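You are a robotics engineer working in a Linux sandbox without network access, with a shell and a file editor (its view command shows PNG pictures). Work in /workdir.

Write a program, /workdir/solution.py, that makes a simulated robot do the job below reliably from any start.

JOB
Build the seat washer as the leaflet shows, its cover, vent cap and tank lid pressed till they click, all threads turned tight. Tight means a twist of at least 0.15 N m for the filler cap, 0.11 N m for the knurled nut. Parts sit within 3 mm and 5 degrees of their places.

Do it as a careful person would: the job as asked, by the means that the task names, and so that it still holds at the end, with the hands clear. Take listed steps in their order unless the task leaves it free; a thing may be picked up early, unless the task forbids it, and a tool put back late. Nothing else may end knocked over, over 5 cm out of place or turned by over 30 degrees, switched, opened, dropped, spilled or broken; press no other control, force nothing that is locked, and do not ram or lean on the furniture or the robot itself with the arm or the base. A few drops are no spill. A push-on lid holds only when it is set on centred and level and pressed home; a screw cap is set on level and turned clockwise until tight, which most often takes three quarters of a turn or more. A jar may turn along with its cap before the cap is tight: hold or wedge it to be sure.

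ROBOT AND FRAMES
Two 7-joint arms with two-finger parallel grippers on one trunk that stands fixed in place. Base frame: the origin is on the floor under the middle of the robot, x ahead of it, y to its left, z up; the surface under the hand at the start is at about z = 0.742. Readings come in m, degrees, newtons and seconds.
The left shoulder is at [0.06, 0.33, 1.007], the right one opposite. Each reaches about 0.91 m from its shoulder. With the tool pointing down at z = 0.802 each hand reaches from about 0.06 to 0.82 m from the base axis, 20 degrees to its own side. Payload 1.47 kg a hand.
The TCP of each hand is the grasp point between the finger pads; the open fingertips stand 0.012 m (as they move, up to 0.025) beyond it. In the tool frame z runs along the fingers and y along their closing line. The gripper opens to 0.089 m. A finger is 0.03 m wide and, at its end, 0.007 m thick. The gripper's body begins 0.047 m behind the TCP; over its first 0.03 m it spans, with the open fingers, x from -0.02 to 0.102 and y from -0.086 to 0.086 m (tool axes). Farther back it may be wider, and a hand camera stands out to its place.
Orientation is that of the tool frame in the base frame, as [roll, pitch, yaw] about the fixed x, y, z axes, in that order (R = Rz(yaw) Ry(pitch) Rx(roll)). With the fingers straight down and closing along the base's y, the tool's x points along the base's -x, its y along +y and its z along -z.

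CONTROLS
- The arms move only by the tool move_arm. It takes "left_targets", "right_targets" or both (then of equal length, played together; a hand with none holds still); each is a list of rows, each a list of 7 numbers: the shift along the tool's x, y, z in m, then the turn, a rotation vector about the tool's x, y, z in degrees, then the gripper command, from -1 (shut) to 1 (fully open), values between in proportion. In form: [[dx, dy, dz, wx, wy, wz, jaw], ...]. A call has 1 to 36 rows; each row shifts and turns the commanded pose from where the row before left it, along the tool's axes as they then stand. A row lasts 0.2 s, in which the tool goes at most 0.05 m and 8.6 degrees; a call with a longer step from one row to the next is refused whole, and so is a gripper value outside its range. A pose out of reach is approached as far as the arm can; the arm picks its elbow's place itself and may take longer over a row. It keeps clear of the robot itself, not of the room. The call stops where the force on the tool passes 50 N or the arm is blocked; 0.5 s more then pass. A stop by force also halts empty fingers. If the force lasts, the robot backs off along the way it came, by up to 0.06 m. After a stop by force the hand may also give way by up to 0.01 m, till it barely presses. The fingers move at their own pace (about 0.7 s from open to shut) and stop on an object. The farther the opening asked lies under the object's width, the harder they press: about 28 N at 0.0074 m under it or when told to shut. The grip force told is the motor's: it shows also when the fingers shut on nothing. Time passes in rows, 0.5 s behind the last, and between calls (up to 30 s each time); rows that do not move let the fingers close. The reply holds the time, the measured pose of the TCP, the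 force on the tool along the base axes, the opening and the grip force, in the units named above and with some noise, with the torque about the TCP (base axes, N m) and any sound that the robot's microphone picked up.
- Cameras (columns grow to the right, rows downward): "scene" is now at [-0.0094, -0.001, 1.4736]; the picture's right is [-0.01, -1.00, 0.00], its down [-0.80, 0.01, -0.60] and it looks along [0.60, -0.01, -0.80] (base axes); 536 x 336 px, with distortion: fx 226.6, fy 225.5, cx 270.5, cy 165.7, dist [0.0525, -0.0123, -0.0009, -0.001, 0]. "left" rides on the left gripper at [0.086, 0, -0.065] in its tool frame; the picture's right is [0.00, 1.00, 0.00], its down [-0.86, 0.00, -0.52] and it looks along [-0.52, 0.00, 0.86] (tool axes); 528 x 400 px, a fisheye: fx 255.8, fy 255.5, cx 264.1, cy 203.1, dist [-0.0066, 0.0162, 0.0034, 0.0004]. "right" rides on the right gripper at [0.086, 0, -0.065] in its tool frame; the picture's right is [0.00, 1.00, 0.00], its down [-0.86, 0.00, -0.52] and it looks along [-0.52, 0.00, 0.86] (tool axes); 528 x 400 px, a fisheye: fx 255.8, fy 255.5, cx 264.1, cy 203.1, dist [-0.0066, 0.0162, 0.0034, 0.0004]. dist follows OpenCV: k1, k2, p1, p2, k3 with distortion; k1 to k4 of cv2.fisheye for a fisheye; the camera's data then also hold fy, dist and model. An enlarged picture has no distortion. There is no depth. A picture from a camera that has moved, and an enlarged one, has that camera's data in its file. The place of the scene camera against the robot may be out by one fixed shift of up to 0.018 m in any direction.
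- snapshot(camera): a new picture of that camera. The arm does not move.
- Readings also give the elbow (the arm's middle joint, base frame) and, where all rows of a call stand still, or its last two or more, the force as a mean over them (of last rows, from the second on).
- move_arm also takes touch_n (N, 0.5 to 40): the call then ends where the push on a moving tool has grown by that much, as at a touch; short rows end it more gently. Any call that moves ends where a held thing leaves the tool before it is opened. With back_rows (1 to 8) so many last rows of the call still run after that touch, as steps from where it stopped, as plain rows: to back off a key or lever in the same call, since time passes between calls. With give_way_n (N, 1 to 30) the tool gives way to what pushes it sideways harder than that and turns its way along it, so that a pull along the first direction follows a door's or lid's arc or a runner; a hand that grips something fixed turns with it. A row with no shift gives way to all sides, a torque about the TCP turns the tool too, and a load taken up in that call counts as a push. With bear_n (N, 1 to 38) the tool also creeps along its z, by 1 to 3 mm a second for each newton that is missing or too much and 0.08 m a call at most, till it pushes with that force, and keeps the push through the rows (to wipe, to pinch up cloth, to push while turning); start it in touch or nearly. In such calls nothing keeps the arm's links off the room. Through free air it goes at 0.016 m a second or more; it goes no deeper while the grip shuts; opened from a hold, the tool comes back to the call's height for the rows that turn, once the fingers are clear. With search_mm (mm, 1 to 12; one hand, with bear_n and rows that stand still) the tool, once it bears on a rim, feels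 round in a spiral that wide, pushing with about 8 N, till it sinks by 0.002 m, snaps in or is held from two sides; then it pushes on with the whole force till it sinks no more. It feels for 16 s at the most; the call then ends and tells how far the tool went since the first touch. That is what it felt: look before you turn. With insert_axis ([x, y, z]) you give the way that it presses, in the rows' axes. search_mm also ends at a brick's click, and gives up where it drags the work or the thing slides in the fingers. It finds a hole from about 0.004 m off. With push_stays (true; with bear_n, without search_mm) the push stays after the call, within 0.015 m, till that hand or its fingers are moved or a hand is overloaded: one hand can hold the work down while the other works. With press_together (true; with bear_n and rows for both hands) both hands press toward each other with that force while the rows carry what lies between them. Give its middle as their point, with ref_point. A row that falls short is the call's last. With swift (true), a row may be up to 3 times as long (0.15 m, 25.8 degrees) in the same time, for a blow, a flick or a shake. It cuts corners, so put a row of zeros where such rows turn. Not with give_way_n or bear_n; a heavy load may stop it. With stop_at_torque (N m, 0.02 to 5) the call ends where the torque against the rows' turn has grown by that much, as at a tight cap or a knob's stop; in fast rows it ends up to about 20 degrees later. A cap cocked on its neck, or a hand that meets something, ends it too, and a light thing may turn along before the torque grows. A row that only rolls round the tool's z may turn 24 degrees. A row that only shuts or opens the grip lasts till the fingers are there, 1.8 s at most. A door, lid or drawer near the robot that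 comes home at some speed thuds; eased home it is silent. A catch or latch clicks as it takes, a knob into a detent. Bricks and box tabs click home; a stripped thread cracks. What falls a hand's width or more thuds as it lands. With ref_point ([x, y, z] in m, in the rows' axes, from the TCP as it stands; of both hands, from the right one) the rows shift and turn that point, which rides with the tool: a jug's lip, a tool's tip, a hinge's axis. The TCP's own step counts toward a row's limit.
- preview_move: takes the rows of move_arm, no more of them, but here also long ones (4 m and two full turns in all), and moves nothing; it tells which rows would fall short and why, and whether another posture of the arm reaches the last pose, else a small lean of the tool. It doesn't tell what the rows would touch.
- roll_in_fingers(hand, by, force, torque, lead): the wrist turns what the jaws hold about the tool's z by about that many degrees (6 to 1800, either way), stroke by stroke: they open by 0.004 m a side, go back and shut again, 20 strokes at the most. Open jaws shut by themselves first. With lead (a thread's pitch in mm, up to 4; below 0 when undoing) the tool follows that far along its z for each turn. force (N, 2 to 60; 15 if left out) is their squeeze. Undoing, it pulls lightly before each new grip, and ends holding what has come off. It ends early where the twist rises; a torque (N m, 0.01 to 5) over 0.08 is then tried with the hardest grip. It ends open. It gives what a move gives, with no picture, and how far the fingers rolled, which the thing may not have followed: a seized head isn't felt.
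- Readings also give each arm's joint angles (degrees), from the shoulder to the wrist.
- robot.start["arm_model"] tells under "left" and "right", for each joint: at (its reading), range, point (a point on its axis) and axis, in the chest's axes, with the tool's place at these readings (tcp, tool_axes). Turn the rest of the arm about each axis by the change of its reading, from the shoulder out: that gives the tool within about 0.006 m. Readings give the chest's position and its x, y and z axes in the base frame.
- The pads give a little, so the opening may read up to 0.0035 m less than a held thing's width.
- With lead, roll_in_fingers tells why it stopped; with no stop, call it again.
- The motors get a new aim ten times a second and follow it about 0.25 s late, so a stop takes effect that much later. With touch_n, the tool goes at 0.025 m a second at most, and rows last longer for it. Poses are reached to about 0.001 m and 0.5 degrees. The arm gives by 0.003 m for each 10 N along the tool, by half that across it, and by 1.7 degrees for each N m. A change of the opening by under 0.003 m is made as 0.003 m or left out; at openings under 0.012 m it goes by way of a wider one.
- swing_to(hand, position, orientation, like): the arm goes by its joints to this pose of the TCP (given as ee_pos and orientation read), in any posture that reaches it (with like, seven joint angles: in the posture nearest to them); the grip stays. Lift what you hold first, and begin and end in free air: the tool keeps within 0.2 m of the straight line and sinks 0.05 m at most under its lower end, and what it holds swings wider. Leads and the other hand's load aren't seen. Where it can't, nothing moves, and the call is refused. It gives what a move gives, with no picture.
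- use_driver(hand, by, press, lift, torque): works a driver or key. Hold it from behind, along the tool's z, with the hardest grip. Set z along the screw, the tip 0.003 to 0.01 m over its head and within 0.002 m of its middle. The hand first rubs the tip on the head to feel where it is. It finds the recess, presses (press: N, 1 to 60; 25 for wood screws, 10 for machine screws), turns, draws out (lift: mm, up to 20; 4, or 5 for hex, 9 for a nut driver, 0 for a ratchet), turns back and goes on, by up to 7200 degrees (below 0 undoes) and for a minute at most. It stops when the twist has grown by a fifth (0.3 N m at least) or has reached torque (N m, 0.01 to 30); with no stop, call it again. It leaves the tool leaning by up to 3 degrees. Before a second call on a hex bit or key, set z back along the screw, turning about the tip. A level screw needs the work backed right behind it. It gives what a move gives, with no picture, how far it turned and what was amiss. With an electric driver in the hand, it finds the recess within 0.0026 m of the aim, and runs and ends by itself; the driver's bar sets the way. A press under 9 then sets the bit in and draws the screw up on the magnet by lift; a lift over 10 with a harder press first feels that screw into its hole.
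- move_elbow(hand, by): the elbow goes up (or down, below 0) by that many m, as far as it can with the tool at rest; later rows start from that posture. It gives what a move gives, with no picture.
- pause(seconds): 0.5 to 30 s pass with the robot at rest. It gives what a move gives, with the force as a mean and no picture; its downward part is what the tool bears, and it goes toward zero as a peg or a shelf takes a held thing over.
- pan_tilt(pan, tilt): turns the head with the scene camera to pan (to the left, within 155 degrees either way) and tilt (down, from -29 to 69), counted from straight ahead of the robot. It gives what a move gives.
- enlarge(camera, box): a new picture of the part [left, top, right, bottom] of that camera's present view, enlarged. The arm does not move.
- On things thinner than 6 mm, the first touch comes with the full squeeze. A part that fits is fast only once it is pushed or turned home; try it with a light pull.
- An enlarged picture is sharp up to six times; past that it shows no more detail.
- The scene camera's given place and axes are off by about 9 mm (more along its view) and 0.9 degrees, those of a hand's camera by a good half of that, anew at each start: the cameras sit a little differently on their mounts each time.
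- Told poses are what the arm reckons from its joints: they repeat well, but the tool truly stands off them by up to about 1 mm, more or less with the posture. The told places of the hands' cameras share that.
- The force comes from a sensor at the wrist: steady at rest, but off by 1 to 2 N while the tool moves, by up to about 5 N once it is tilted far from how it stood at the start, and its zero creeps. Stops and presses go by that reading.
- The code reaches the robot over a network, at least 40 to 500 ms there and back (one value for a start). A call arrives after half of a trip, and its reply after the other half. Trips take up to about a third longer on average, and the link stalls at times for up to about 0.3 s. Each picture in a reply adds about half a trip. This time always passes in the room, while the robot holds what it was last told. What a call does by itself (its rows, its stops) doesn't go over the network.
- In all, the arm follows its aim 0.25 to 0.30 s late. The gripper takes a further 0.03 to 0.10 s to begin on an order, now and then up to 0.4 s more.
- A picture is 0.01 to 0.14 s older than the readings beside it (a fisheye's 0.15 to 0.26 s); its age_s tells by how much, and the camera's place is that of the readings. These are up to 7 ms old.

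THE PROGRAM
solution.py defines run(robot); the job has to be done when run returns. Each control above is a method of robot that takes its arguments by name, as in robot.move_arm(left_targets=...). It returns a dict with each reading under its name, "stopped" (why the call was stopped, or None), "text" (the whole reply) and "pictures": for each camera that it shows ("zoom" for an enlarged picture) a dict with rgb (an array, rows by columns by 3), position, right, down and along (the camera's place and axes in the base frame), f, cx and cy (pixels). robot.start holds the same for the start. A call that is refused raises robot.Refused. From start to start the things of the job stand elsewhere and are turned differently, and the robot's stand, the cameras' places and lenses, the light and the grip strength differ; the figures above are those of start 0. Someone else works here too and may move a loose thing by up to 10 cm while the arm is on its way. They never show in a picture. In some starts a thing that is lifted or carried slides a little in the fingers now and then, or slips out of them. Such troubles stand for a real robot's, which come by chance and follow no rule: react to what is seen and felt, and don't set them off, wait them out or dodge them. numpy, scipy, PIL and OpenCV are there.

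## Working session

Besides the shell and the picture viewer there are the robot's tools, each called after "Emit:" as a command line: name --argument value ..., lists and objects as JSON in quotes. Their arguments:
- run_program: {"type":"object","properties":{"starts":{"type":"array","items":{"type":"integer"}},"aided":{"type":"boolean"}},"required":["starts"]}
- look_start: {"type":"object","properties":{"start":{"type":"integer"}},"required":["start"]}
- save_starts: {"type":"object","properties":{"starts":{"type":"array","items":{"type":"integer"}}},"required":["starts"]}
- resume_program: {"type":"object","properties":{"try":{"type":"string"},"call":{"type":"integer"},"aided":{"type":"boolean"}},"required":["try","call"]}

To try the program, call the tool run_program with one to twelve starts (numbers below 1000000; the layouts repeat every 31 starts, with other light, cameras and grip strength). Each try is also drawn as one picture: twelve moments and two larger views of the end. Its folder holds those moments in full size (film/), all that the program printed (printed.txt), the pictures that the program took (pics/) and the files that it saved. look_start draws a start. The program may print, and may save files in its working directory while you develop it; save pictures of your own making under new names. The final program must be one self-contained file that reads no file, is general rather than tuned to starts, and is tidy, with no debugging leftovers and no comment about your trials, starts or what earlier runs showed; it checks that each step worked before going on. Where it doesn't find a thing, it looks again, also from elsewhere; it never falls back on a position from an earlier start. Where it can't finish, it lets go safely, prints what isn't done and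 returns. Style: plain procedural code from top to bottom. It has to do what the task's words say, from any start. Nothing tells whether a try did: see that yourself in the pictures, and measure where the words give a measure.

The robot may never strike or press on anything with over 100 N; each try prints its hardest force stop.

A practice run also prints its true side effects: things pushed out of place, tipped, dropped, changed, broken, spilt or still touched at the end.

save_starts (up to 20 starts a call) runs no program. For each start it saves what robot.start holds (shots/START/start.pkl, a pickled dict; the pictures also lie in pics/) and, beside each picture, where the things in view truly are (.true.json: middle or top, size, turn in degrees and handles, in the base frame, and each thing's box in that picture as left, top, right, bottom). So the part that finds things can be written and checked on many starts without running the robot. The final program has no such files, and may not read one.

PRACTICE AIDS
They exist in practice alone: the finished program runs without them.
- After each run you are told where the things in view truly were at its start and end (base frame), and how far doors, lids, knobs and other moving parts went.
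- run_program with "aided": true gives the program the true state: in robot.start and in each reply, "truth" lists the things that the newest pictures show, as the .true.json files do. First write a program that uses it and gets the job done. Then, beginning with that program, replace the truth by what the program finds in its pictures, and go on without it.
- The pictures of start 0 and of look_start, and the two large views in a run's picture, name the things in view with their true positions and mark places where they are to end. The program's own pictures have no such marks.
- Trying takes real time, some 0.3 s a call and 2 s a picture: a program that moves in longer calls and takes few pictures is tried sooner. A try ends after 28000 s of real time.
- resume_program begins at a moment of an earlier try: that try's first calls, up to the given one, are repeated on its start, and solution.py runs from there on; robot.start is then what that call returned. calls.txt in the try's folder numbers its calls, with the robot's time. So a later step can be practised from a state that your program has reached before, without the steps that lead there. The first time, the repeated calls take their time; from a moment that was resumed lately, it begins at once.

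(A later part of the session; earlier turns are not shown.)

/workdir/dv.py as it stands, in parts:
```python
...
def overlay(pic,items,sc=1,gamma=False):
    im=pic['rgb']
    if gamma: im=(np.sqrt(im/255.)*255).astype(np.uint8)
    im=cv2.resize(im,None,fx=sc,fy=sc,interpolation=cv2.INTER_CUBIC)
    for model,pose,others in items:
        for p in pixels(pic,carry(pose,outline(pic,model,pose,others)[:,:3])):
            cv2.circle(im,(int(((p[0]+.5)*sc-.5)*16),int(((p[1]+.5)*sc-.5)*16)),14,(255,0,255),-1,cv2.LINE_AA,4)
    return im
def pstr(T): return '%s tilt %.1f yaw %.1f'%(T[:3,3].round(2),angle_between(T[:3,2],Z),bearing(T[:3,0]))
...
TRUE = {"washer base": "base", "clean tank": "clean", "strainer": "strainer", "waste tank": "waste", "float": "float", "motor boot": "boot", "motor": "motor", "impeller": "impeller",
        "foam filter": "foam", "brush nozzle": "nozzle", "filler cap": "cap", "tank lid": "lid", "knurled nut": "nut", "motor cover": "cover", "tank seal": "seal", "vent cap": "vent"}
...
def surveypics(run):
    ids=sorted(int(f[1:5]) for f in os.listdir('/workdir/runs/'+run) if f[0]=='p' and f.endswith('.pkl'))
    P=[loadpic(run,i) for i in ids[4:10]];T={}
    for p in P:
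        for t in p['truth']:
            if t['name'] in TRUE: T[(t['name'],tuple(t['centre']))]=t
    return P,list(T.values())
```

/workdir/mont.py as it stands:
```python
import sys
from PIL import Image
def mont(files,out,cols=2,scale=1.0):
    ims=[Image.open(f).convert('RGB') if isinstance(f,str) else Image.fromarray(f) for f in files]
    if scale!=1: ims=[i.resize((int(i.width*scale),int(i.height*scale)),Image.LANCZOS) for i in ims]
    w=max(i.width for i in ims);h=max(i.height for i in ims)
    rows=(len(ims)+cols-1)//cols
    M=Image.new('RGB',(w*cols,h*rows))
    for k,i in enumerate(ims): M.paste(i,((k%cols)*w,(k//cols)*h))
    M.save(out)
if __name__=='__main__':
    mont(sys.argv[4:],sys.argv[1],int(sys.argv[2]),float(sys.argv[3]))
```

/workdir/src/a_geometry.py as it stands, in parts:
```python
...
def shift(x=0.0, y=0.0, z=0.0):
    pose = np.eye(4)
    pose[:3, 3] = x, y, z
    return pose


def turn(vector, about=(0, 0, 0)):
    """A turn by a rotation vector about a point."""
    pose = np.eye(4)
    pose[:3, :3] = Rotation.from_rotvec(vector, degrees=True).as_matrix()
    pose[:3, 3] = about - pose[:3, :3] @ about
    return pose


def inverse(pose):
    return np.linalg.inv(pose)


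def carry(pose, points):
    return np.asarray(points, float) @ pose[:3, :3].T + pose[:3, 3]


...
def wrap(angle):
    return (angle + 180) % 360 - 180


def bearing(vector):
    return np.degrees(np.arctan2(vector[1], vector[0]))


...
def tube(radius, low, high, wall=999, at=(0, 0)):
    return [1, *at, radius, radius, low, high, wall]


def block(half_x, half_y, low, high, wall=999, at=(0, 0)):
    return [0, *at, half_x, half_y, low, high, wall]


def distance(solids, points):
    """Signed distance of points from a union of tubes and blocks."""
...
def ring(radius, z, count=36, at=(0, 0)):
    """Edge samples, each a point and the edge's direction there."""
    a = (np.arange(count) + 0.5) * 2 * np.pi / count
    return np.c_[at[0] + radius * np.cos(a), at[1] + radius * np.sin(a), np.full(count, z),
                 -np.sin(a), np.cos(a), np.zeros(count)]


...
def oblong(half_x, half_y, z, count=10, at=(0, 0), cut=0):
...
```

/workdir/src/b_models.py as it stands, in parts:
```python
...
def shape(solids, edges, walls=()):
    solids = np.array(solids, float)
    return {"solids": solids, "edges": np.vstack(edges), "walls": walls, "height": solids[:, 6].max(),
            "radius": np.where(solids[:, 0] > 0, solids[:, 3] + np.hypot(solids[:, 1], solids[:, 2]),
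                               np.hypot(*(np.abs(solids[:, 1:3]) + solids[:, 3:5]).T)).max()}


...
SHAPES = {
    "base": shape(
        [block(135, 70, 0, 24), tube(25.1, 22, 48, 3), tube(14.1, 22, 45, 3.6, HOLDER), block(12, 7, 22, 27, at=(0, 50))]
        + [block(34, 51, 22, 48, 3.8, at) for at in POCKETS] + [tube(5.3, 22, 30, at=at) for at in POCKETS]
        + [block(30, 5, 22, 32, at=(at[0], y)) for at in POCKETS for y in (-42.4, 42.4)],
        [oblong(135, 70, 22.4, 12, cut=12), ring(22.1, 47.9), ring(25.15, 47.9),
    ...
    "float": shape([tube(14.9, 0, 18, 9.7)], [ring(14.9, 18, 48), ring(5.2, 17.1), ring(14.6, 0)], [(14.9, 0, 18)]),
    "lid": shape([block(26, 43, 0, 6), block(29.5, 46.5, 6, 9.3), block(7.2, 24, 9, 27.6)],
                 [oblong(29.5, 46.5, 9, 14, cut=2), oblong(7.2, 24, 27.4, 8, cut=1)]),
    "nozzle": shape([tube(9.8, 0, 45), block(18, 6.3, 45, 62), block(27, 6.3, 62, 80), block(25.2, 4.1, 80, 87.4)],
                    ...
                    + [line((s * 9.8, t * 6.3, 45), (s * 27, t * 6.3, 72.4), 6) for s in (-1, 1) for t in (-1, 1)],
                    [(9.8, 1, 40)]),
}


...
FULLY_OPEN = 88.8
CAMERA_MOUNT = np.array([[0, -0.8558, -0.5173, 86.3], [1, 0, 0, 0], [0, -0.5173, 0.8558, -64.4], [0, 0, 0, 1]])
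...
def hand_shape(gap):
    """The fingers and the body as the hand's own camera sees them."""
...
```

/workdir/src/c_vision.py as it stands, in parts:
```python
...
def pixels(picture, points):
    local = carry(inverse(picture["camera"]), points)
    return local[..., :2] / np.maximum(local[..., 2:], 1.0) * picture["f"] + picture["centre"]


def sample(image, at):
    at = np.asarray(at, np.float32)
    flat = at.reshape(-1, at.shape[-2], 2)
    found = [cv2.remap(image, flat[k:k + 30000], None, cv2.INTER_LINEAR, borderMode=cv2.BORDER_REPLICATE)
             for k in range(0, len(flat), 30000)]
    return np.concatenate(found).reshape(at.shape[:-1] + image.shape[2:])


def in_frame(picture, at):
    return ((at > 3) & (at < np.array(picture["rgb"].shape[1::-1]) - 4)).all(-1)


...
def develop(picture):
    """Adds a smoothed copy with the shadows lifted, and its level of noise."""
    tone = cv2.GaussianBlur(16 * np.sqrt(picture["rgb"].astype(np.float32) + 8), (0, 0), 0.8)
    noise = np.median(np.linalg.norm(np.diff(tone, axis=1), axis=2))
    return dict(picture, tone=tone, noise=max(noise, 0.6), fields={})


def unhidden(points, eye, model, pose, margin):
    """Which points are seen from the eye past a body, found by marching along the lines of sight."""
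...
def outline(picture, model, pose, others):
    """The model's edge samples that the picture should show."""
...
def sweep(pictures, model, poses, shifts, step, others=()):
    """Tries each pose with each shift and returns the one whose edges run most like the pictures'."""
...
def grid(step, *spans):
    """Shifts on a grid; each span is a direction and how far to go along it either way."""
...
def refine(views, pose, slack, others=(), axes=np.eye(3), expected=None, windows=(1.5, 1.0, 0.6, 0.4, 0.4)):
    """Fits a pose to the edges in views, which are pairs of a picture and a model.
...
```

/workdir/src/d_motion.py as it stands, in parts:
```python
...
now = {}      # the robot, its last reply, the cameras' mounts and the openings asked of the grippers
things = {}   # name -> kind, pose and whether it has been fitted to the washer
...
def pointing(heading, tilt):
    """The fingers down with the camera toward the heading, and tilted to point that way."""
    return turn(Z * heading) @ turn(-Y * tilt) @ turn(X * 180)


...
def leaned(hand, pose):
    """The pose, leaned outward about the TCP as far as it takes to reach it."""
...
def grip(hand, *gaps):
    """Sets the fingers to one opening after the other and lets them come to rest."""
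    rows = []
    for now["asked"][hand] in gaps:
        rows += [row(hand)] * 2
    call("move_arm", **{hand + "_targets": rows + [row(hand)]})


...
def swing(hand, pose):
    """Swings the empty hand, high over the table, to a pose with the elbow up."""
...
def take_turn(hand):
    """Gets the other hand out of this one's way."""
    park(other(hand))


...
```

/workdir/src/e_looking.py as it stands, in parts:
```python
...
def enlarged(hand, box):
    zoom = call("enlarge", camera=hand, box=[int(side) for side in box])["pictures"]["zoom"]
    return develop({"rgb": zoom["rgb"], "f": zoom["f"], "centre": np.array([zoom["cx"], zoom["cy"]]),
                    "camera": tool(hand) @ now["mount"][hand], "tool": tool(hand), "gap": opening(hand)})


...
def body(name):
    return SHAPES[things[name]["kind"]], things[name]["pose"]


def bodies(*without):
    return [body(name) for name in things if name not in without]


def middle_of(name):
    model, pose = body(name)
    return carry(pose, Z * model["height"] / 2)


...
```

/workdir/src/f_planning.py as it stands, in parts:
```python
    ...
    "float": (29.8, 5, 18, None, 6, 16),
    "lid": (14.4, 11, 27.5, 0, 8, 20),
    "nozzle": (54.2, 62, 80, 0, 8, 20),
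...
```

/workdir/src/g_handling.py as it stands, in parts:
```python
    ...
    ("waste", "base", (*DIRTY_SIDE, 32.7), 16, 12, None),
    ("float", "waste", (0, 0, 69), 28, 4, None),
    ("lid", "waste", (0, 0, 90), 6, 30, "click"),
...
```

View /workdir/v.png

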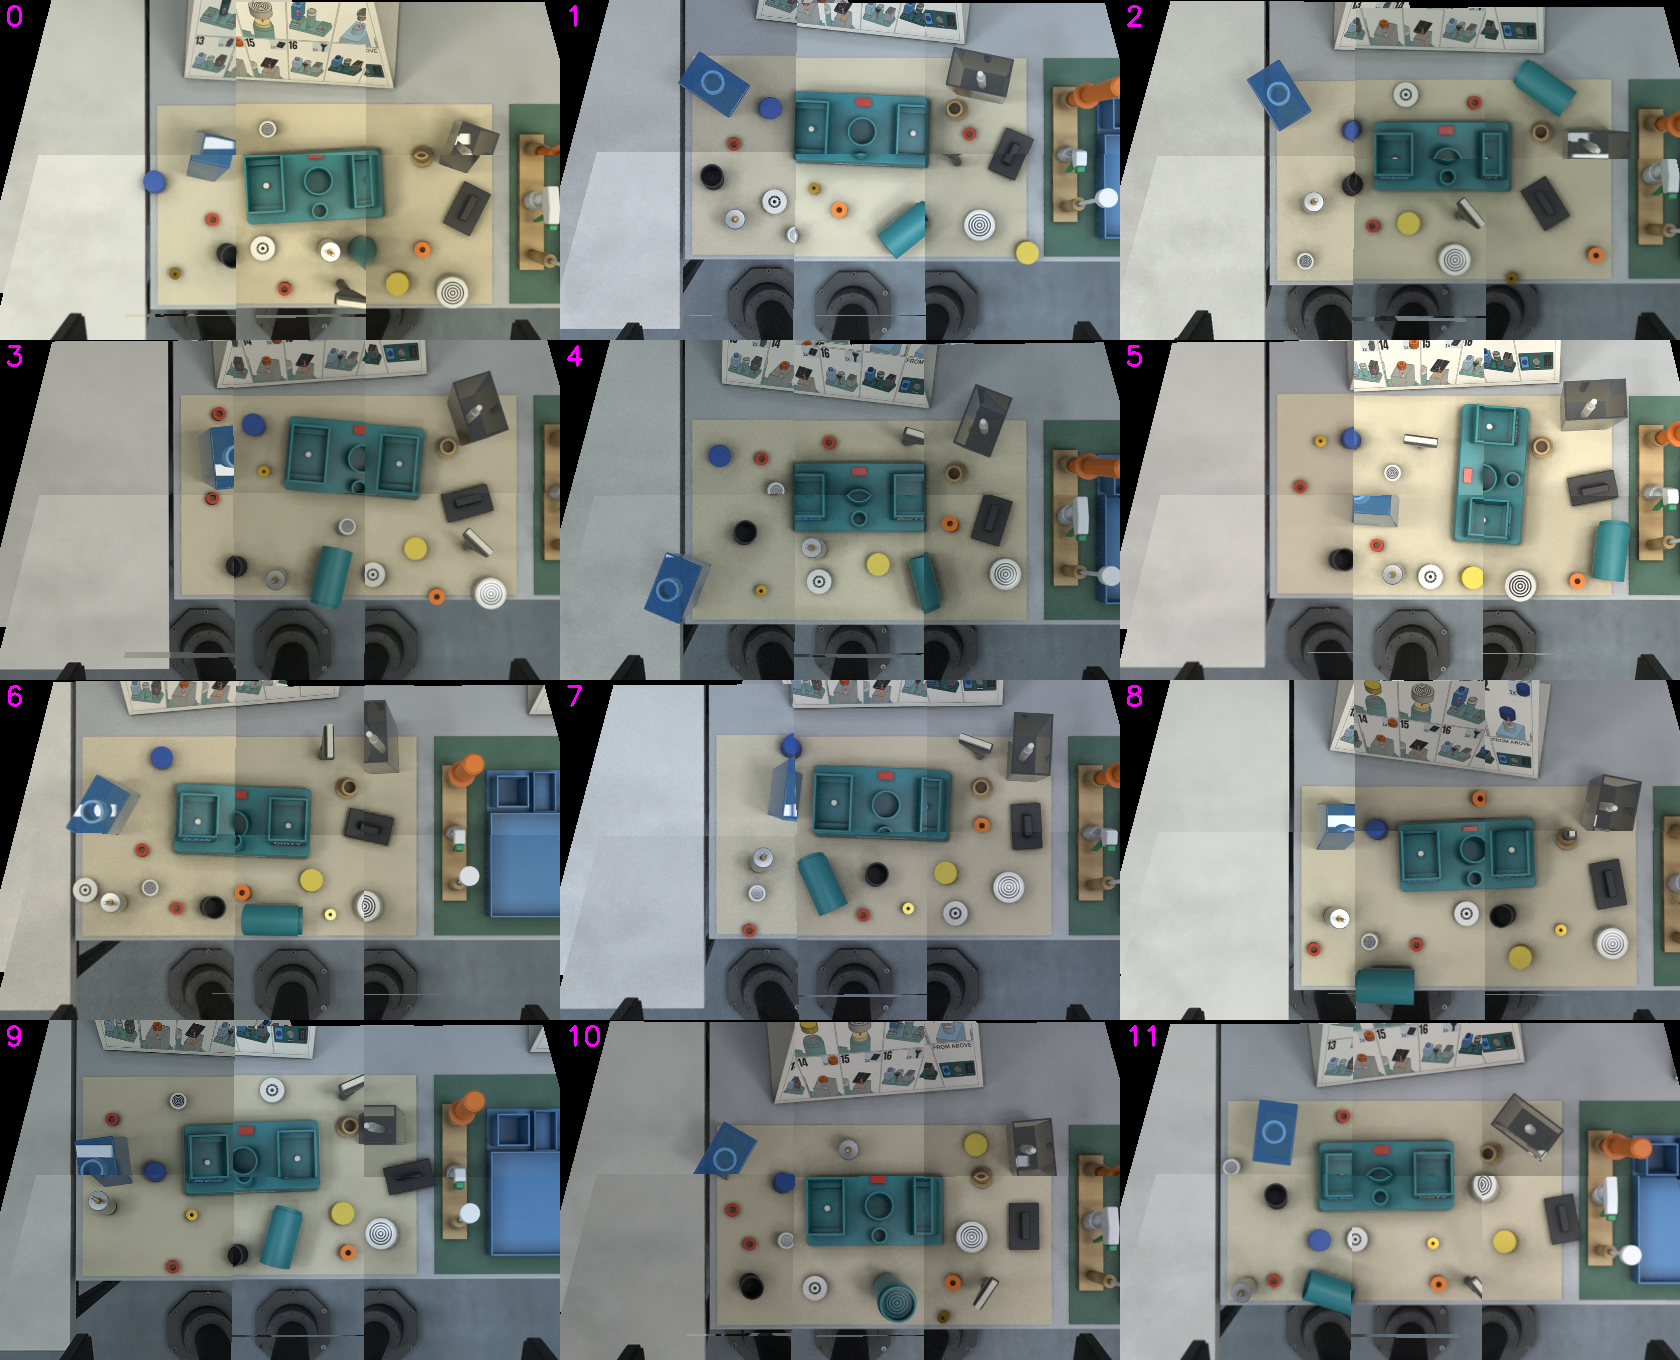

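```bash
cd /workdir && cat > t6.py <<'E'
exec(open('dv.py').read())
now['floor']=742
def mat(g): return shape([block(g['a'],g['b'],-1,0)],[oblong(g['a'],g['b'],0,40)])
M=mat(dict(a=200,b=335))
import time
for s in range(12):
    P,T=surveypics('026_start%d'%s);t=time.time()
    pose=sweep(P,M,[shift(620,-60,742)],grid(6,(X,150),(Y,180)),6)
    pose,share,n=refine([(p,M) for p in P],pose,(9,9,.1,.01,.01,3),windows=(6,4,3,2))
    # each side on its own
    out=[]
    for k in range(4):
        m=shape([block(200,335,-1,0)],[M['edges'][40*k:40*k+40]])
        q,sh,n=refine([(p,m) for p in P],pose,(9,9,.1,.01,.01,.01),windows=(4,3,2))
        out.append(((q-pose)[:2,3].round(1).tolist(),round(sh,2)))
    print(s,pstr(pose),round(share,2),n,round(time.time()-t,2),out)
E
python3 t6.py
```

```text
0 [551.22 -66.74 741.9 ] tilt 0.0 yaw -0.0 0.56 147 0.44 [([0.0, 0.9], np.float64(0.07)), ([0.3, 0.0], np.float64(0.58)), ([0.2, 0.1], np.float64(0.92)), ([-0.1, -0.2], np.float64(0.71))]
1 [636.08 -15.8  742.08] tilt 0.0 yaw -0.0 0.47 73 0.38 [([-0.0, -0.9], np.float64(0.08)), ([0.1, 0.1], np.float64(0.66)), ([-0.0, 0.0], np.float64(0.99)), ([-0.5, 0.0], np.float64(0.04))]
2 [593.29 -65.28 741.95] tilt 0.0 yaw -0.3 0.33 75 0.32 [([-0.0, -0.9], np.float64(0.02)), ([-0.7, 0.0], np.float64(0.5)), ([0.6, 0.1], np.float64(0.6)), ([2.5, -0.0], np.float64(0.27))]
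3 [ 639.53 -113.51  741.89] tilt 0.0 yaw 0.1 0.38 72 0.29 [([-0.0, 0.7], np.float64(0.04)), ([-0.0, -0.2], np.float64(0.57)), ([0.4, -0.1], np.float64(0.56)), ([2.7, 0.0], np.float64(0.03))]
4 [598.42 -73.7  741.89] tilt 0.0 yaw -0.0 0.54 75 0.42 [([-0.0, 0.0], np.float64(1.0)), ([0.4, 0.0], np.float64(0.81)), ([0.0, -1.1], np.float64(0.1)), ([-0.6, 0.0], np.float64(0.65))]
5 [640.48 -65.81 741.89] tilt 0.0 yaw -0.1 0.41 73 0.39 [([0.0, 1.3], np.float64(0.12)), ([-0.1, -0.4], np.float64(0.64)), ([0.8, 0.0], np.float64(0.58)), ([1.1, -0.0], np.float64(0.08))]
6 [646.4   26.14 741.62] tilt 0.0 yaw 0.0 0.5 72 0.42 [([0.5, -0.0], np.float64(0.83)), ([1.3, -0.4], np.float64(0.8)), ([-0.0, 0.1], np.float64(0.06)), ([-0.7, 0.0], np.float64(0.61))]
7 [638.91 -73.76 741.96] tilt 0.0 yaw -0.0 0.43 72 0.39 [([0.0, 3.1], np.float64(0.12)), ([-0.1, -0.1], np.float64(0.72)), ([-0.0, 0.0], np.float64(0.7)), ([0.8, -0.0], np.float64(0.04))]
8 [ 544.59 -118.37  742.01] tilt 0.0 yaw -0.5 0.24 143 0.37 [([0.0, 2.1], np.float64(0.18)), ([2.6, -0.0], np.float64(0.56)), ([0.1, 0.9], np.float64(0.32)), ([-0.0, -0.2], np.float64(0.38))]
9 [640.21 -39.6  741.95] tilt 0.0 yaw 0.3 0.39 73 0.37 [([0.0, 0.1], np.float64(0.54)), ([0.0, 0.0], np.float64(0.66)), ([0.0, -0.7], np.float64(0.08)), ([-1.1, -0.0], np.float64(0.08))]
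10 [548.52 -65.22 741.53] tilt 0.0 yaw 0.1 0.56 143 0.37 [([-0.0, 0.4], np.float64(0.26)), ([1.0, 0.0], np.float64(0.94)), ([0.7, -0.1], np.float64(0.7)), ([-0.2, -0.1], np.float64(0.69))]
11 [597.43  32.67 741.91] tilt 0.0 yaw -0.0 0.58 75 0.37 [([0.0, -0.4], np.float64(0.12)), ([0.8, 0.0], np.float64(0.73)), ([0.0, 0.0], np.float64(1.0)), ([-0.3, -0.0], np.float64(0.91))]
```

```bash
cd /workdir && cat > t6.py <<'E'
exec(open('dv.py').read())
now['floor']=742
def mat(g): return shape([block(g['a'],g['b'],-1,0)],[oblong(g['a'],g['b'],0,40)])
M=mat(dict(a=200,b=335))
import time
for s in (1,8):
    P,T=surveypics('026_start%d'%s);t=time.time()
    pose=sweep(P,M,[shift(620,-60,742)],grid(6,(X,150),(Y,180)),6)
    pose,share,n=refine([(p,M) for p in P],pose,(9,9,.1,.01,.01,3),windows=(6,4,3,2))
    print([len(outline(p,M,pose,())) for p in P],[len(outline(p,M,pose,None)) for p in P],n)
    if s==1: mont([overlay(p,[(M,pose,())])[::-1,::-1] for p in P],'v.png',3,.9)
E
python3 t6.py
```

```text
[58, 84, 86, 78, 54, 40] [58, 90, 98, 84, 54, 40] 400
[75, 55, 65, 64, 93, 97] [75, 55, 71, 64, 93, 97] 448
```

View /workdir/v.png

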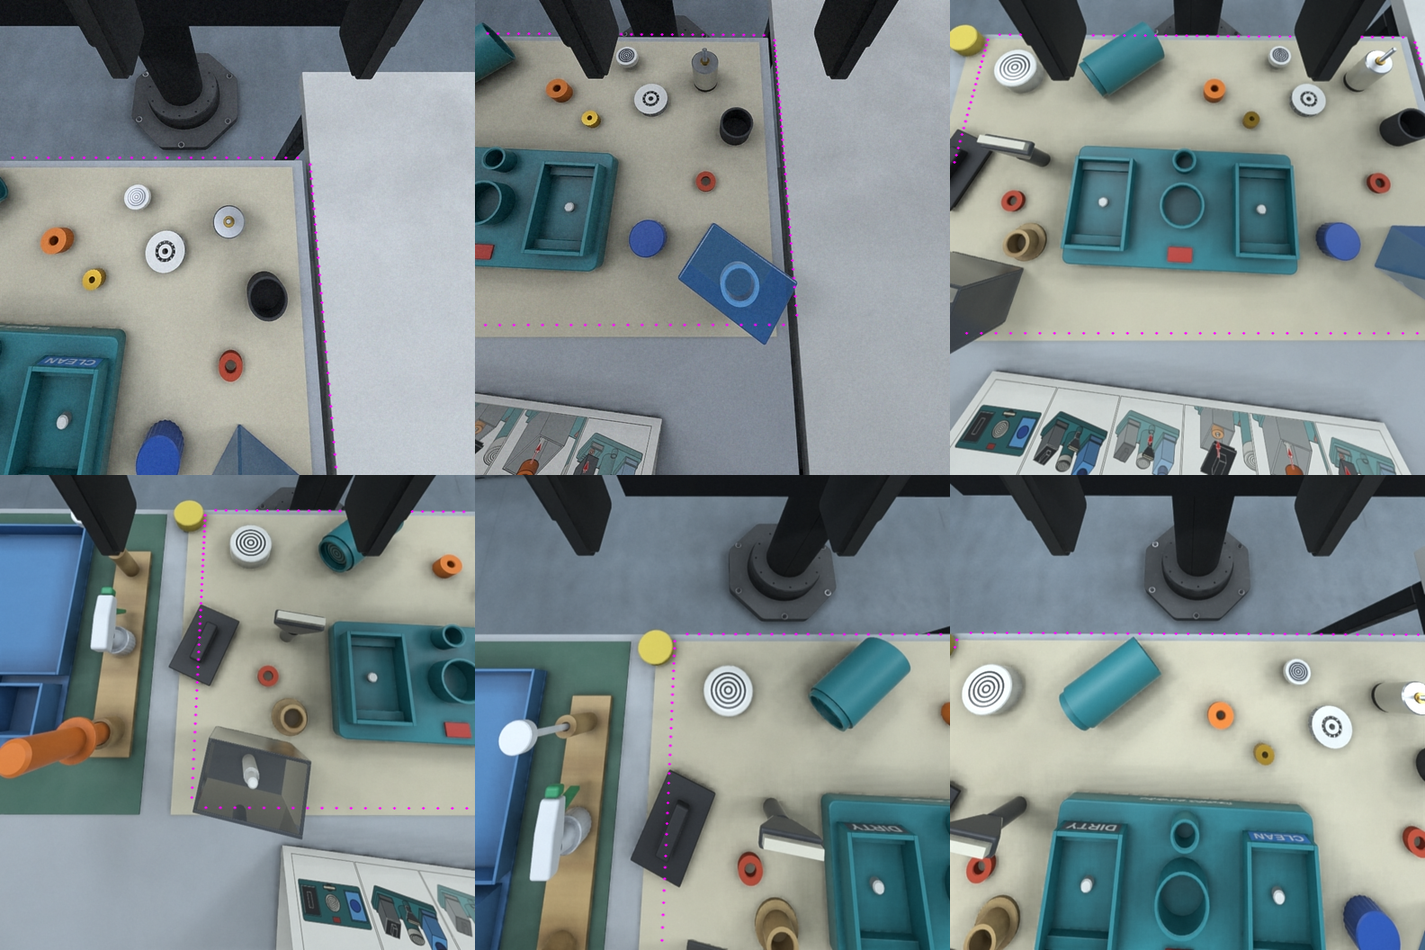

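```bash
cd /workdir && cat > t7.py <<'E'
exec(open('dv.py').read())
now['floor']=742
def hues(picture):
    tone=np.log(cv2.GaussianBlur(picture['rgb'].astype(np.float32),(0,0),1.0)+8)
    flat=tone[::5,::5].reshape(-1,3)
    pale=flat[(np.ptp(flat,axis=1)<0.5)&(flat[:,1]>np.percentile(flat[:,1],90)-0.5)]
    warmth=pale[:,1]-pale[:,2]
    ref=np.median(pale[warmth>=np.percentile(warmth,70)],0)
    tone=tone-ref
    return np.dstack([tone[...,0]-tone[...,1],tone[...,2]-tone[...,1],tone.mean(2)]),ref
SP={'base':ring(40,24,12),'seal':ring(9.5,8.5,12),'boot':ring(15,36,12),'motor':ring(12,54,12),'impeller':ring(18,12,12),'nut':ring(7,13,12),'cover':ring(20,97,12),'foam':ring(14,18,12),'vent':ring(24.5,22,12),
'clean':ring(22,95,12),'strainer':ring(8,23,12),'cap':ring(14,24,12),'waste':ring(20,96,12),'float':ring(10,18,12),'lid':ring(20,12,12),'nozzle':ring(3,87,12),'lying':ring(20,50,12),'mat':ring(25,0,12)}
D={k:[] for k in SP}
for s in range(12):
    P,T=surveypics('026_start%d'%s)
    H=[hues(p) for p in P];print(s,np.array([np.exp(h[1])-8 for h in H]).round().astype(int).tolist())
    if s==0:T.append(dict(name='vent cap',centre=[.381,-.343,0],tilt=0))
    for t in T:
        k=TRUE[t['name']]
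        if t['tilt']>45:k='lying'
        for k in [k]+['mat']*(k=='nut'):
          W=SP[k][:,:3]+(t['centre'][0]*1000,t['centre'][1]*1000,742)
          for p,h in zip(P,H):
            at=pixels(p,W)
            if in_frame(p,at).all() and unhidden(W,p['camera'][:3,3],hand_shape(p['gap']),p['tool'],2).all():
                D[k].append(np.median(sample(h[0],at),0))
for k,v in D.items():
    v=np.array(v);print('%9s %3d'%(k,len(v)),*[np.percentile(v[:,i],[0,5,25,75,95,100]).round(2) for i in range(3)])
E
python3 t7.py
```

```text
0 [[198, 192, 161], [183, 178, 151], [201, 189, 148], [191, 180, 142], [171, 161, 126], [196, 183, 143]]
1 [[179, 178, 164], [152, 151, 140], [184, 185, 168], [169, 168, 152], [172, 169, 153], [196, 197, 179]]
2 [[191, 185, 161], [176, 171, 149], [143, 142, 122], [146, 144, 123], [131, 127, 106], [134, 134, 114]]
3 [[172, 165, 140], [154, 148, 125], [140, 135, 113], [147, 140, 116], [158, 152, 127], [138, 133, 111]]
4 [[141, 143, 126], [142, 143, 127], [135, 134, 118], [128, 127, 110], [129, 126, 109], [150, 150, 131]]
5 [[192, 182, 158], [183, 172, 149], [233, 220, 187], [214, 201, 169], [206, 194, 164], [220, 208, 177]]
6 [[163, 155, 128], [185, 175, 146], [143, 137, 117], [159, 152, 130], [158, 151, 129], [158, 153, 130]]
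7 [[166, 166, 155], [174, 175, 164], [160, 156, 143], [144, 138, 126], [140, 133, 121], [148, 144, 132]]
8 [[192, 187, 163], [188, 183, 162], [139, 134, 118], [156, 149, 131], [148, 139, 121], [160, 154, 135]]
9 [[129, 131, 116], [130, 131, 116], [150, 153, 139], [136, 138, 125], [145, 145, 131], [147, 150, 137]]
10 [[125, 121, 107], [135, 131, 116], [134, 129, 115], [124, 119, 106], [133, 125, 110], [138, 133, 119]]
11 [[163, 161, 143], [157, 155, 139], [161, 153, 135], [159, 151, 133], [186, 175, 154], [172, 163, 144]]
     base  36 [-0.74 -0.73 -0.66 -0.49 -0.4  -0.37] [0.16 0.17 0.18 0.19 0.2  0.2 ] [-0.75 -0.71 -0.64 -0.53 -0.41 -0.39]
     seal  77 [-0.31  0.47  0.66  0.71  0.74  0.8 ] [-0.15 -0.13 -0.11 -0.08 -0.05  0.43] [-0.82 -0.69 -0.6  -0.53 -0.46 -0.31]
     boot  36 [-0.09 -0.08 -0.07 -0.06 -0.04 -0.03] [0.14 0.15 0.16 0.17 0.19 0.2 ] [-2.07 -2.07 -1.91 -1.67 -1.56 -1.47]
    motor  35 [-0.07 -0.06 -0.05 -0.04 -0.04 -0.03] [0.12 0.12 0.13 0.15 0.16 0.22] [-0.43 -0.39 -0.17  0.29  0.45  0.49]
 impeller  36 [-0.07 -0.06 -0.04 -0.04 -0.04 -0.04] [0.1  0.1  0.11 0.12 0.13 0.16] [0.14 0.17 0.23 0.3  0.32 0.35]
      nut  41 [-0.02  0.02  0.15  0.18  0.19  0.19] [-0.82 -0.79 -0.75 -0.72 -0.51 -0.27] [-0.87 -0.86 -0.55 -0.09  0.19  0.32]
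    cover   4 [-0.69 -0.68 -0.65 -0.4  -0.29 -0.26] [0.16 0.17 0.18 0.19 0.21 0.21] [-0.93 -0.92 -0.88 -0.53 -0.19 -0.11]
     foam  41 [0.02 0.03 0.04 0.05 0.06 0.06] [-0.62 -0.61 -0.6  -0.6  -0.59 -0.58] [-0.16 -0.13 -0.09 -0.01  0.03  0.05]
     vent   1 [-0.04 -0.04 -0.04 -0.04 -0.04 -0.04] [0.13 0.13 0.13 0.13 0.13 0.13] [0.33 0.33 0.33 0.33 0.33 0.33]
    clean  20 [-0.58 -0.55 -0.53 -0.47 -0.35 -0.33] [0.35 0.39 0.41 0.46 0.52 0.55] [-0.62 -0.62 -0.57 -0.5  -0.25 -0.13]
 strainer  38 [-0.07 -0.06 -0.06 -0.05 -0.05 -0.04] [0.13 0.13 0.14 0.15 0.16 0.17] [-0.42 -0.32 -0.29 -0.15  0.05  0.18]
      cap  31 [-0.54 -0.5  -0.45 -0.31 -0.27 -0.21] [0.51 0.57 0.61 0.71 0.75 0.76] [-0.67 -0.66 -0.62 -0.47 -0.39 -0.38]
    waste  14 [-0.08 -0.07 -0.05 -0.04 -0.03 -0.03] [0.06 0.07 0.07 0.11 0.14 0.17] [-0.76 -0.75 -0.69 -0.52 -0.41 -0.39]
    float  40 [0.36 0.44 0.47 0.5  0.52 0.53] [-0.7  -0.62 -0.53 -0.45 -0.41 -0.39] [-0.44 -0.39 -0.33 -0.24 -0.18 -0.1 ]
      lid  31 [-0.09 -0.08 -0.07 -0.05 -0.05 -0.05] [0.15 0.15 0.16 0.17 0.18 0.18] [-1.05 -1.02 -0.99 -0.81 -0.75 -0.72]
   nozzle  22 [-0.05 -0.05 -0.04 -0.03 -0.02 -0.02] [0.01 0.05 0.06 0.07 0.08 0.11] [-0.03  0.    0.2   0.29  0.31  0.33]
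    lying  24 [-0.81 -0.81 -0.77 -0.67 -0.63 -0.62] [0.18 0.18 0.18 0.19 0.2  0.2 ] [-0.65 -0.59 -0.54 -0.45 -0.42 -0.39]
      mat  39 [-0.05 -0.03 -0.01 -0.    0.    0.  ] [-0.01 -0.01  0.    0.01  0.08  0.08] [-0.1  -0.06 -0.01  0.06  0.09  0.13]
```

```bash
cd /workdir && python3 - <<'E'
import re
def sub(f,a,b):
    s=open(f).read();assert s.count(a)==1,(f,a,s.count(a));open(f,'w').write(s.replace(a,b))
sub('src/b_models.py','''    "lid": shape([block(26, 43, 0, 6), block(29.5, 46.5, 6, 9.3), block(7.2, 24, 9, 27.6)],
                 [oblong(29.5, 46.5, 9, 14, cut=2), oblong(7.2, 24, 27.4, 8, cut=1)]),''','''    "lid": shape([block(26, 43, 0, 6), block(29.5, 46.5, 6, 12), block(8, 24, 12, 27.6)],
                 [oblong(29.5, 46.5, 11.8, 14, cut=2), oblong(7.8, 24, 27.4, 8, cut=1)]),''')
sub('src/b_models.py','''                    [(9.8, 1, 40)]),
}''','''                    [(9.8, 1, 40)]),
    "stand": shape([tube(22, 0, 5), tube(16, 5, 30, 5)], [ring(22, 5), ring(16, 30), ring(11, 30)], [(16, 5, 30)]),
}''')
sub('src/g_handling.py','(0, 0, 69), 28','(0, 0, 66), 28')
sub('src/f_planning.py','"lid": (14.4, 11, 27.5','"lid": (16.3, 14, 27.5')
E
cat > src/e_survey.py <<'E'
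# ---------------------------------------------------------------- finding the parts on the table
# How each kind looks from above, the easiest to find first: a ring (radius, height) on which it shows one colour,
# that colour (logarithms of red to green, blue to green and brightness, against the mat), and how much it glints.

LOOKS = {
    "base": (55, 24, (-0.57, 0.18, -0.57), 0.3),
    "clean": (22, 95, (-0.5, 0.44, -0.5), 0.4),
    "cover": (20, 50, (-0.65, 0.18, -0.55), 0.4),
    "waste": (20, 90, (-0.05, 0.1, -0.6), 0.3),
    "lid": (20, 12, (-0.06, 0.17, -0.9), 0.25),
    "boot": (15, 36, (-0.06, 0.17, -1.8), 0.4),
    "cap": (14, 24, (-0.38, 0.66, -0.55), 0.3),
    "foam": (14, 18, (0.04, -0.6, -0.05), 0.25),
    "float": (10, 18, (0.48, -0.5, -0.28), 0.25),
    "seal": (9.5, 8.5, (0.68, -0.09, -0.57), 0.3),
    "vent": (24.5, 22, (-0.04, 0.13, 0.28), 0.25),
    "impeller": (18, 12, (-0.04, 0.12, 0.26), 0.25),
    "motor": (12, 54, (-0.05, 0.14, 0.05), 0.5),
    "strainer": (9, 23, (-0.05, 0.14, -0.15), 0.35),
    "stand": (13.5, 30, (0.15, -0.2, -0.2), 0.35),
    "nut": (7, 13, (0.15, -0.7, -0.3), 0.7),
    "nozzle": (2, 87, (-0.04, 0.07, 0.22), 0.25),
}


def colours(picture):
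    """The picture's colours measured against the mat, which is the warmest of the pale surfaces."""
    if "colours" not in picture:
        tone = np.log(cv2.GaussianBlur(picture["rgb"].astype(np.float32), (0, 0), 1.0) + 8)
        spots = tone[::5, ::5].reshape(-1, 3)
        pale = spots[(np.ptp(spots, axis=1) < 0.5) & (spots[:, 1] > np.percentile(spots[:, 1], 90) - 0.5)]
        warmth = pale[:, 1] - pale[:, 2]
        tone -= np.median(pale[warmth >= np.percentile(warmth, 70)], 0)
        picture["colours"] = np.dstack([tone[..., 0] - tone[..., 1], tone[..., 2] - tone[..., 1], tone.mean(2)])
    return picture["colours"]


def likeness(pictures, kind, places):
    """For each place on the table, how far it shows a patch of the colour of that kind of part."""
    radius, height, colour, glint = LOOKS[kind]
    leeway = np.array([0.06 + 0.25 * abs(colour[0]), 0.06 + 0.25 * abs(colour[1]), glint])
    spots = places[:, None] + np.vstack([ring(radius, height, 8), ring(SHAPES[kind]["radius"] + 12, height, 8)])[:, :3]
    total, count = 0, 0.5
    for picture in pictures:
        match = np.exp(-np.square((colours(picture) - colour) / leeway).sum(2) / 2).astype(np.float32)
        at = pixels(picture, spots)
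        seen, found = in_frame(picture, at[:, :8]).all(1), sample(match, at)
        total, count = total + seen * (found[:, :8].mean(1) - 0.7 * found[:, 8:].mean(1)), count + seen
    return total / count


def postures(kind, spacing):
    """The ways in which a part can rest on a place, turned in steps of about that many mm at its rim."""
    model = SHAPES[kind]
    yaws = np.linspace(0, 360, 2 * int(np.pi * model["radius"] / spacing), endpoint=False)
    if kind == "base":
        return [turn(Z * yaw) for yaw in yaws]
    if kind == "cover":
        lying = shift(z=model["radius"]) @ turn(Y * 90) @ shift(z=-model["height"] / 2)
        return [np.eye(4)] + [turn(Z * yaw) @ lying for yaw in yaws]
    if kind in ("clean", "waste", "lid", "nozzle"):
        return [turn(Z * yaw) for yaw in yaws[yaws < 180]]
    return [np.eye(4)]


def search(pictures, kind, places, others):
    """The likeliest pose of a part at one of the places, beside the things already known, and its merit."""
    model, best = SHAPES[kind], (0, None)
    patch = np.maximum(likeness(pictures, kind, places), 0)
    for other_model, pose in others:
        if not (kind == "nozzle" and other_model is SHAPES["stand"]):
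            live = np.flatnonzero(patch > 0.02)
            gaps = distance(other_model["solids"], carry(inverse(pose), places[live] + Z * 6))
            patch[live[gaps < LOOKS[kind][0]]] = 0
    step = max(2, model["radius"] / 35)
    reach = 5 + model["radius"] / 6
    for _ in range(4):
        strength, place = patch.max(), places[patch.argmax()]
        if strength < 0.08 or strength ** 0.5 < best[0]:
            break
        for _ in range(3):
            near = np.linalg.norm(places - place, axis=1) < max(LOOKS[kind][0], model["radius"] - 20) + 4
            place = np.average(places[near], 0, patch[near] ** 2 + 1e-9)
        patch[near] = 0
        poses = [shift(*place) @ posture for posture in postures(kind, 2.5 * step)]
        pose = sweep(pictures, model, poses, grid(step, (X, reach), (Y, reach)), step, None)
        pose, share, count = refine([(picture, model) for picture in pictures], pose, (5, 5, 1, 0.3, 0.3, 8), others,
                                    windows=(2 * step, 1.5 * step, 2, 1.5))
        merit = share * strength ** 0.5 * min(1, count / 60)
        if DEBUG: print('      ', kind, pose[:3, 3].round(), round(strength, 2), round(share, 2), count, round(merit, 2))
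        if merit > best[0]:
            best = (merit, pose)
    return best


def overview(x, y):
    """A wide picture from high over a place on the table."""
    hand = "left" if y > 90 else "right"
    pose = pointing(0, 14)
    pose[:3, 3] = (x, y, now["floor"] + 358) - pose[:3, :3] @ CAMERA_MOUNT[:3, 3]
    take_turn(hand)
    now["asked"][hand] = FULLY_OPEN
    swing(hand, leaned(hand, pose))
    grip(hand, FULLY_OPEN)
    return enlarged(hand, (114, 0, 414, 300))
E
cat > t8.py <<'E'
exec(open('dv.py').read())
now['floor']=742
DEBUG=len(sys.argv)==2
S=[int(a) for a in sys.argv[1:]] or range(12)
for s in S:
    P,T=surveypics('026_start%d'%s);t0=time.time()
    P=[develop(dict(p,rgb=p['rgb'][:436])) for p in P]
    places=grid(5,(X,300),(Y,500))+(610,-20,742)
    things.clear();out=[]
    for k in LOOKS:
        for n in (['first seal','second seal'] if k=='seal' else [k]):
            m,pose=search(P,k,places,bodies())
            if pose is None: out.append(k+':NONE');continue
            things[n]=dict(kind=k,pose=pose,fitted=False)
            c=[t for t in T if TRUE[t['name']]==k]
            e=''
            if c:
                t=min(c,key=lambda t:np.linalg.norm(np.array(t['centre'])*1000-middle_of(n)));d=np.linalg.norm(np.array(t['centre'][:2])*1000-middle_of(n)[:2])
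                if d>2.5:e+=' D%.0f'%d
                if k in('base','clean','waste','lid','nozzle'):
                    a=wrap(bearing(pose[:3,0])-t['yaw']) if k=='base' else wrap(2*(bearing(pose[:3,0])-t['yaw']))/2
                    if abs(a)>2.5:e+=' A%.0f'%a
                if k=='cover' and t['tilt']>45:e+=' ax%.0f/%.0f'%(bearing(pose[:3,2]),t['yaw'])
            out.append('%s:%.2f%s'%(k[:5],m,e))
    print(s,'%.0fs'%(time.time()-t0),' '.join(out),flush=True)
    pickle.dump(things,open('/tmp/found%d.pkl'%s,'wb'))
    if DEBUG: mont([overlay(p,[(*body(n),bodies(n)) for n in things])[::-1,::-1] for p in P],'v.png',3,1)
E
python3 t8.py
```

```text
0 18s base:0.62 clean:0.39 cover:0.32 waste:0.54 lid:0.67 boot:0.41 cap:0.46 foam:0.66 float:0.84 seal:0.61 seal:0.43 vent:0.58 impel:0.46 motor:0.45 strai:0.44 stand:0.37 nut:0.57 nozzl:0.59
1 18s base:0.49 D5 clean:0.60 cover:0.39 D11 ax128/-52 waste:0.56 D4 lid:0.54 D4 boot:0.46 cap:0.30 foam:0.63 D5 float:0.57 D5 seal:0.65 D5 seal:0.57 vent:0.65 impel:0.53 motor:0.36 D3 strai:0.50 stand:0.25 nut:0.42 nozzl:0.47 D5
2 16s base:0.58 clean:0.61 cover:0.36 D7 ax-126/54 waste:0.48 lid:0.62 boot:0.39 cap:0.37 foam:0.50 float:0.68 seal:0.75 seal:0.46 vent:0.58 impel:0.50 motor:0.37 strai:0.42 stand:0.30 nut:0.64 nozzl:0.44
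3 11s base:0.66 clean:0.57 cover:0.22 D17 ax91/166 waste:0.56 lid:0.60 boot:0.51 cap:0.58 foam:0.63 float:0.84 seal:0.67 seal:0.65 vent:0.60 impel:0.73 motor:0.47 strai:0.45 stand:0.37 nut:0.45 nozzl:0.23 D353 A49
4 18s base:0.53 clean:0.62 cover:0.34 D16 ax-166/-165 waste:0.49 lid:0.75 boot:0.49 cap:0.55 foam:0.61 float:0.90 seal:0.52 seal:0.52 vent:0.45 impel:0.68 motor:0.44 strai:0.51 stand:0.35 nut:0.68 nozzl:0.58
5 15s base:0.71 clean:0.52 cover:0.28 D33 ax-180/-7 waste:0.64 lid:0.73 boot:0.47 cap:0.43 foam:0.67 float:0.75 seal:0.62 seal:0.40 vent:0.70 impel:0.60 motor:0.43 strai:0.47 stand:0.19 nut:0.51 nozzl:0.24 D212 A14
6 15s base:0.54 clean:0.56 D3 cover:0.31 D7 ax-90/179 waste:0.54 lid:0.76 boot:0.55 cap:0.65 D3 foam:0.64 D3 float:0.68 seal:0.80 seal:0.73 D3 vent:0.67 impel:0.59 D3 motor:0.24 D696 strai:0.40 D3 stand:0.35 nut:0.57 nozzl:0.20 D224
7 17s base:0.63 clean:0.41 cover:0.37 D11 ax-155/25 waste:0.59 lid:0.69 D3 boot:0.53 cap:0.42 D3 foam:0.71 D3 float:0.78 D3 seal:0.58 seal:0.46 vent:0.48 impel:0.72 D3 motor:0.44 strai:0.34 stand:0.35 nut:0.62 D3 nozzl:0.20 D119 A23
8 16s base:0.59 D3 clean:0.51 D3 cover:0.22 D25 ax-43/88 waste:0.48 D3 lid:0.65 D4 boot:0.56 D4 cap:0.52 D3 foam:0.72 D3 float:0.61 D3 seal:0.80 D3 seal:0.68 D3 vent:0.36 impel:0.71 D4 motor:0.44 D3 strai:0.45 D3 stand:0.14 nut:0.72 nozzl:0.41
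9 23s base:0.39 clean:0.69 cover:0.30 D9 ax164/-15 waste:0.54 lid:0.59 boot:0.45 cap:0.56 D4 foam:0.65 float:0.82 seal:0.74 D4 seal:0.71 vent:0.63 impel:0.45 D4 motor:0.58 D3 strai:0.50 stand:0.17 nut:0.57 nozzl:0.21 D164 A-20
10 13s base:0.67 clean:0.68 cover:0.53 waste:0.48 lid:0.64 boot:0.53 cap:0.65 foam:0.58 float:0.83 seal:0.80 seal:0.77 vent:0.64 impel:0.76 motor:0.46 strai:0.52 stand:0.35 nut:0.71 nozzl:0.28 D5
11 13s base:0.56 clean:0.61 cover:0.40 D7 ax72/-108 waste:0.49 lid:0.50 boot:0.44 D3 cap:0.59 foam:0.64 float:0.63 seal:0.79 D3 seal:0.75 vent:0.71 impel:0.68 motor:0.28 D725 strai:0.47 D3 stand:0.31 nut:0.52 nozzl:0.70
```

```bash
cd /workdir && python3 t8.py 6 | grep -E "cover|motor|nozz|stand"
```

```text
       cover [483.  52. 773.] 0.53 0.42 334 0.31
       cover [487.  21. 740.] 0.53 0.22 392 0.16
       cover [481. -28. 743.] 0.32 0.28 254 0.16
       cover [555.  15. 770.] 0.32 0.16 336 0.09
       motor [ 649. -352.  742.] 0.57 0.29 347 0.22
       motor [ 564. -375.  742.] 0.52 0.33 307 0.24
       motor [ 632. -357.  741.] 0.49 0.26 348 0.18
       motor [ 686. -291.  739.] 0.46 0.22 464 0.15
       stand [ 708. -355.  746.] 0.44 0.2 238 0.13
       stand [ 584. -347.  743.] 0.43 0.22 283 0.15
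       stand [ 743. -134.  737.] 0.39 0.56 321 0.35
       stand [ 727. -354.  738.] 0.37 0.21 212 0.13
       nozzle [886.  74. 743.] 0.58 0.24 172 0.19
       nozzle [891. 122. 741.] 0.52 0.28 166 0.2
       nozzle [879.  39. 739.] 0.51 0.26 195 0.19
       nozzle [890.  17. 741.] 0.5 0.15 123 0.11
6 18s base:0.54 clean:0.56 D3 cover:0.31 D7 ax-90/179 waste:0.54 lid:0.76 boot:0.55 cap:0.65 D3 foam:0.64 D3 float:0.68 seal:0.80 seal:0.73 D3 vent:0.67 impel:0.59 D3 motor:0.24 D696 strai:0.40 D3 stand:0.35 nut:0.57 nozzl:0.20 D224
```

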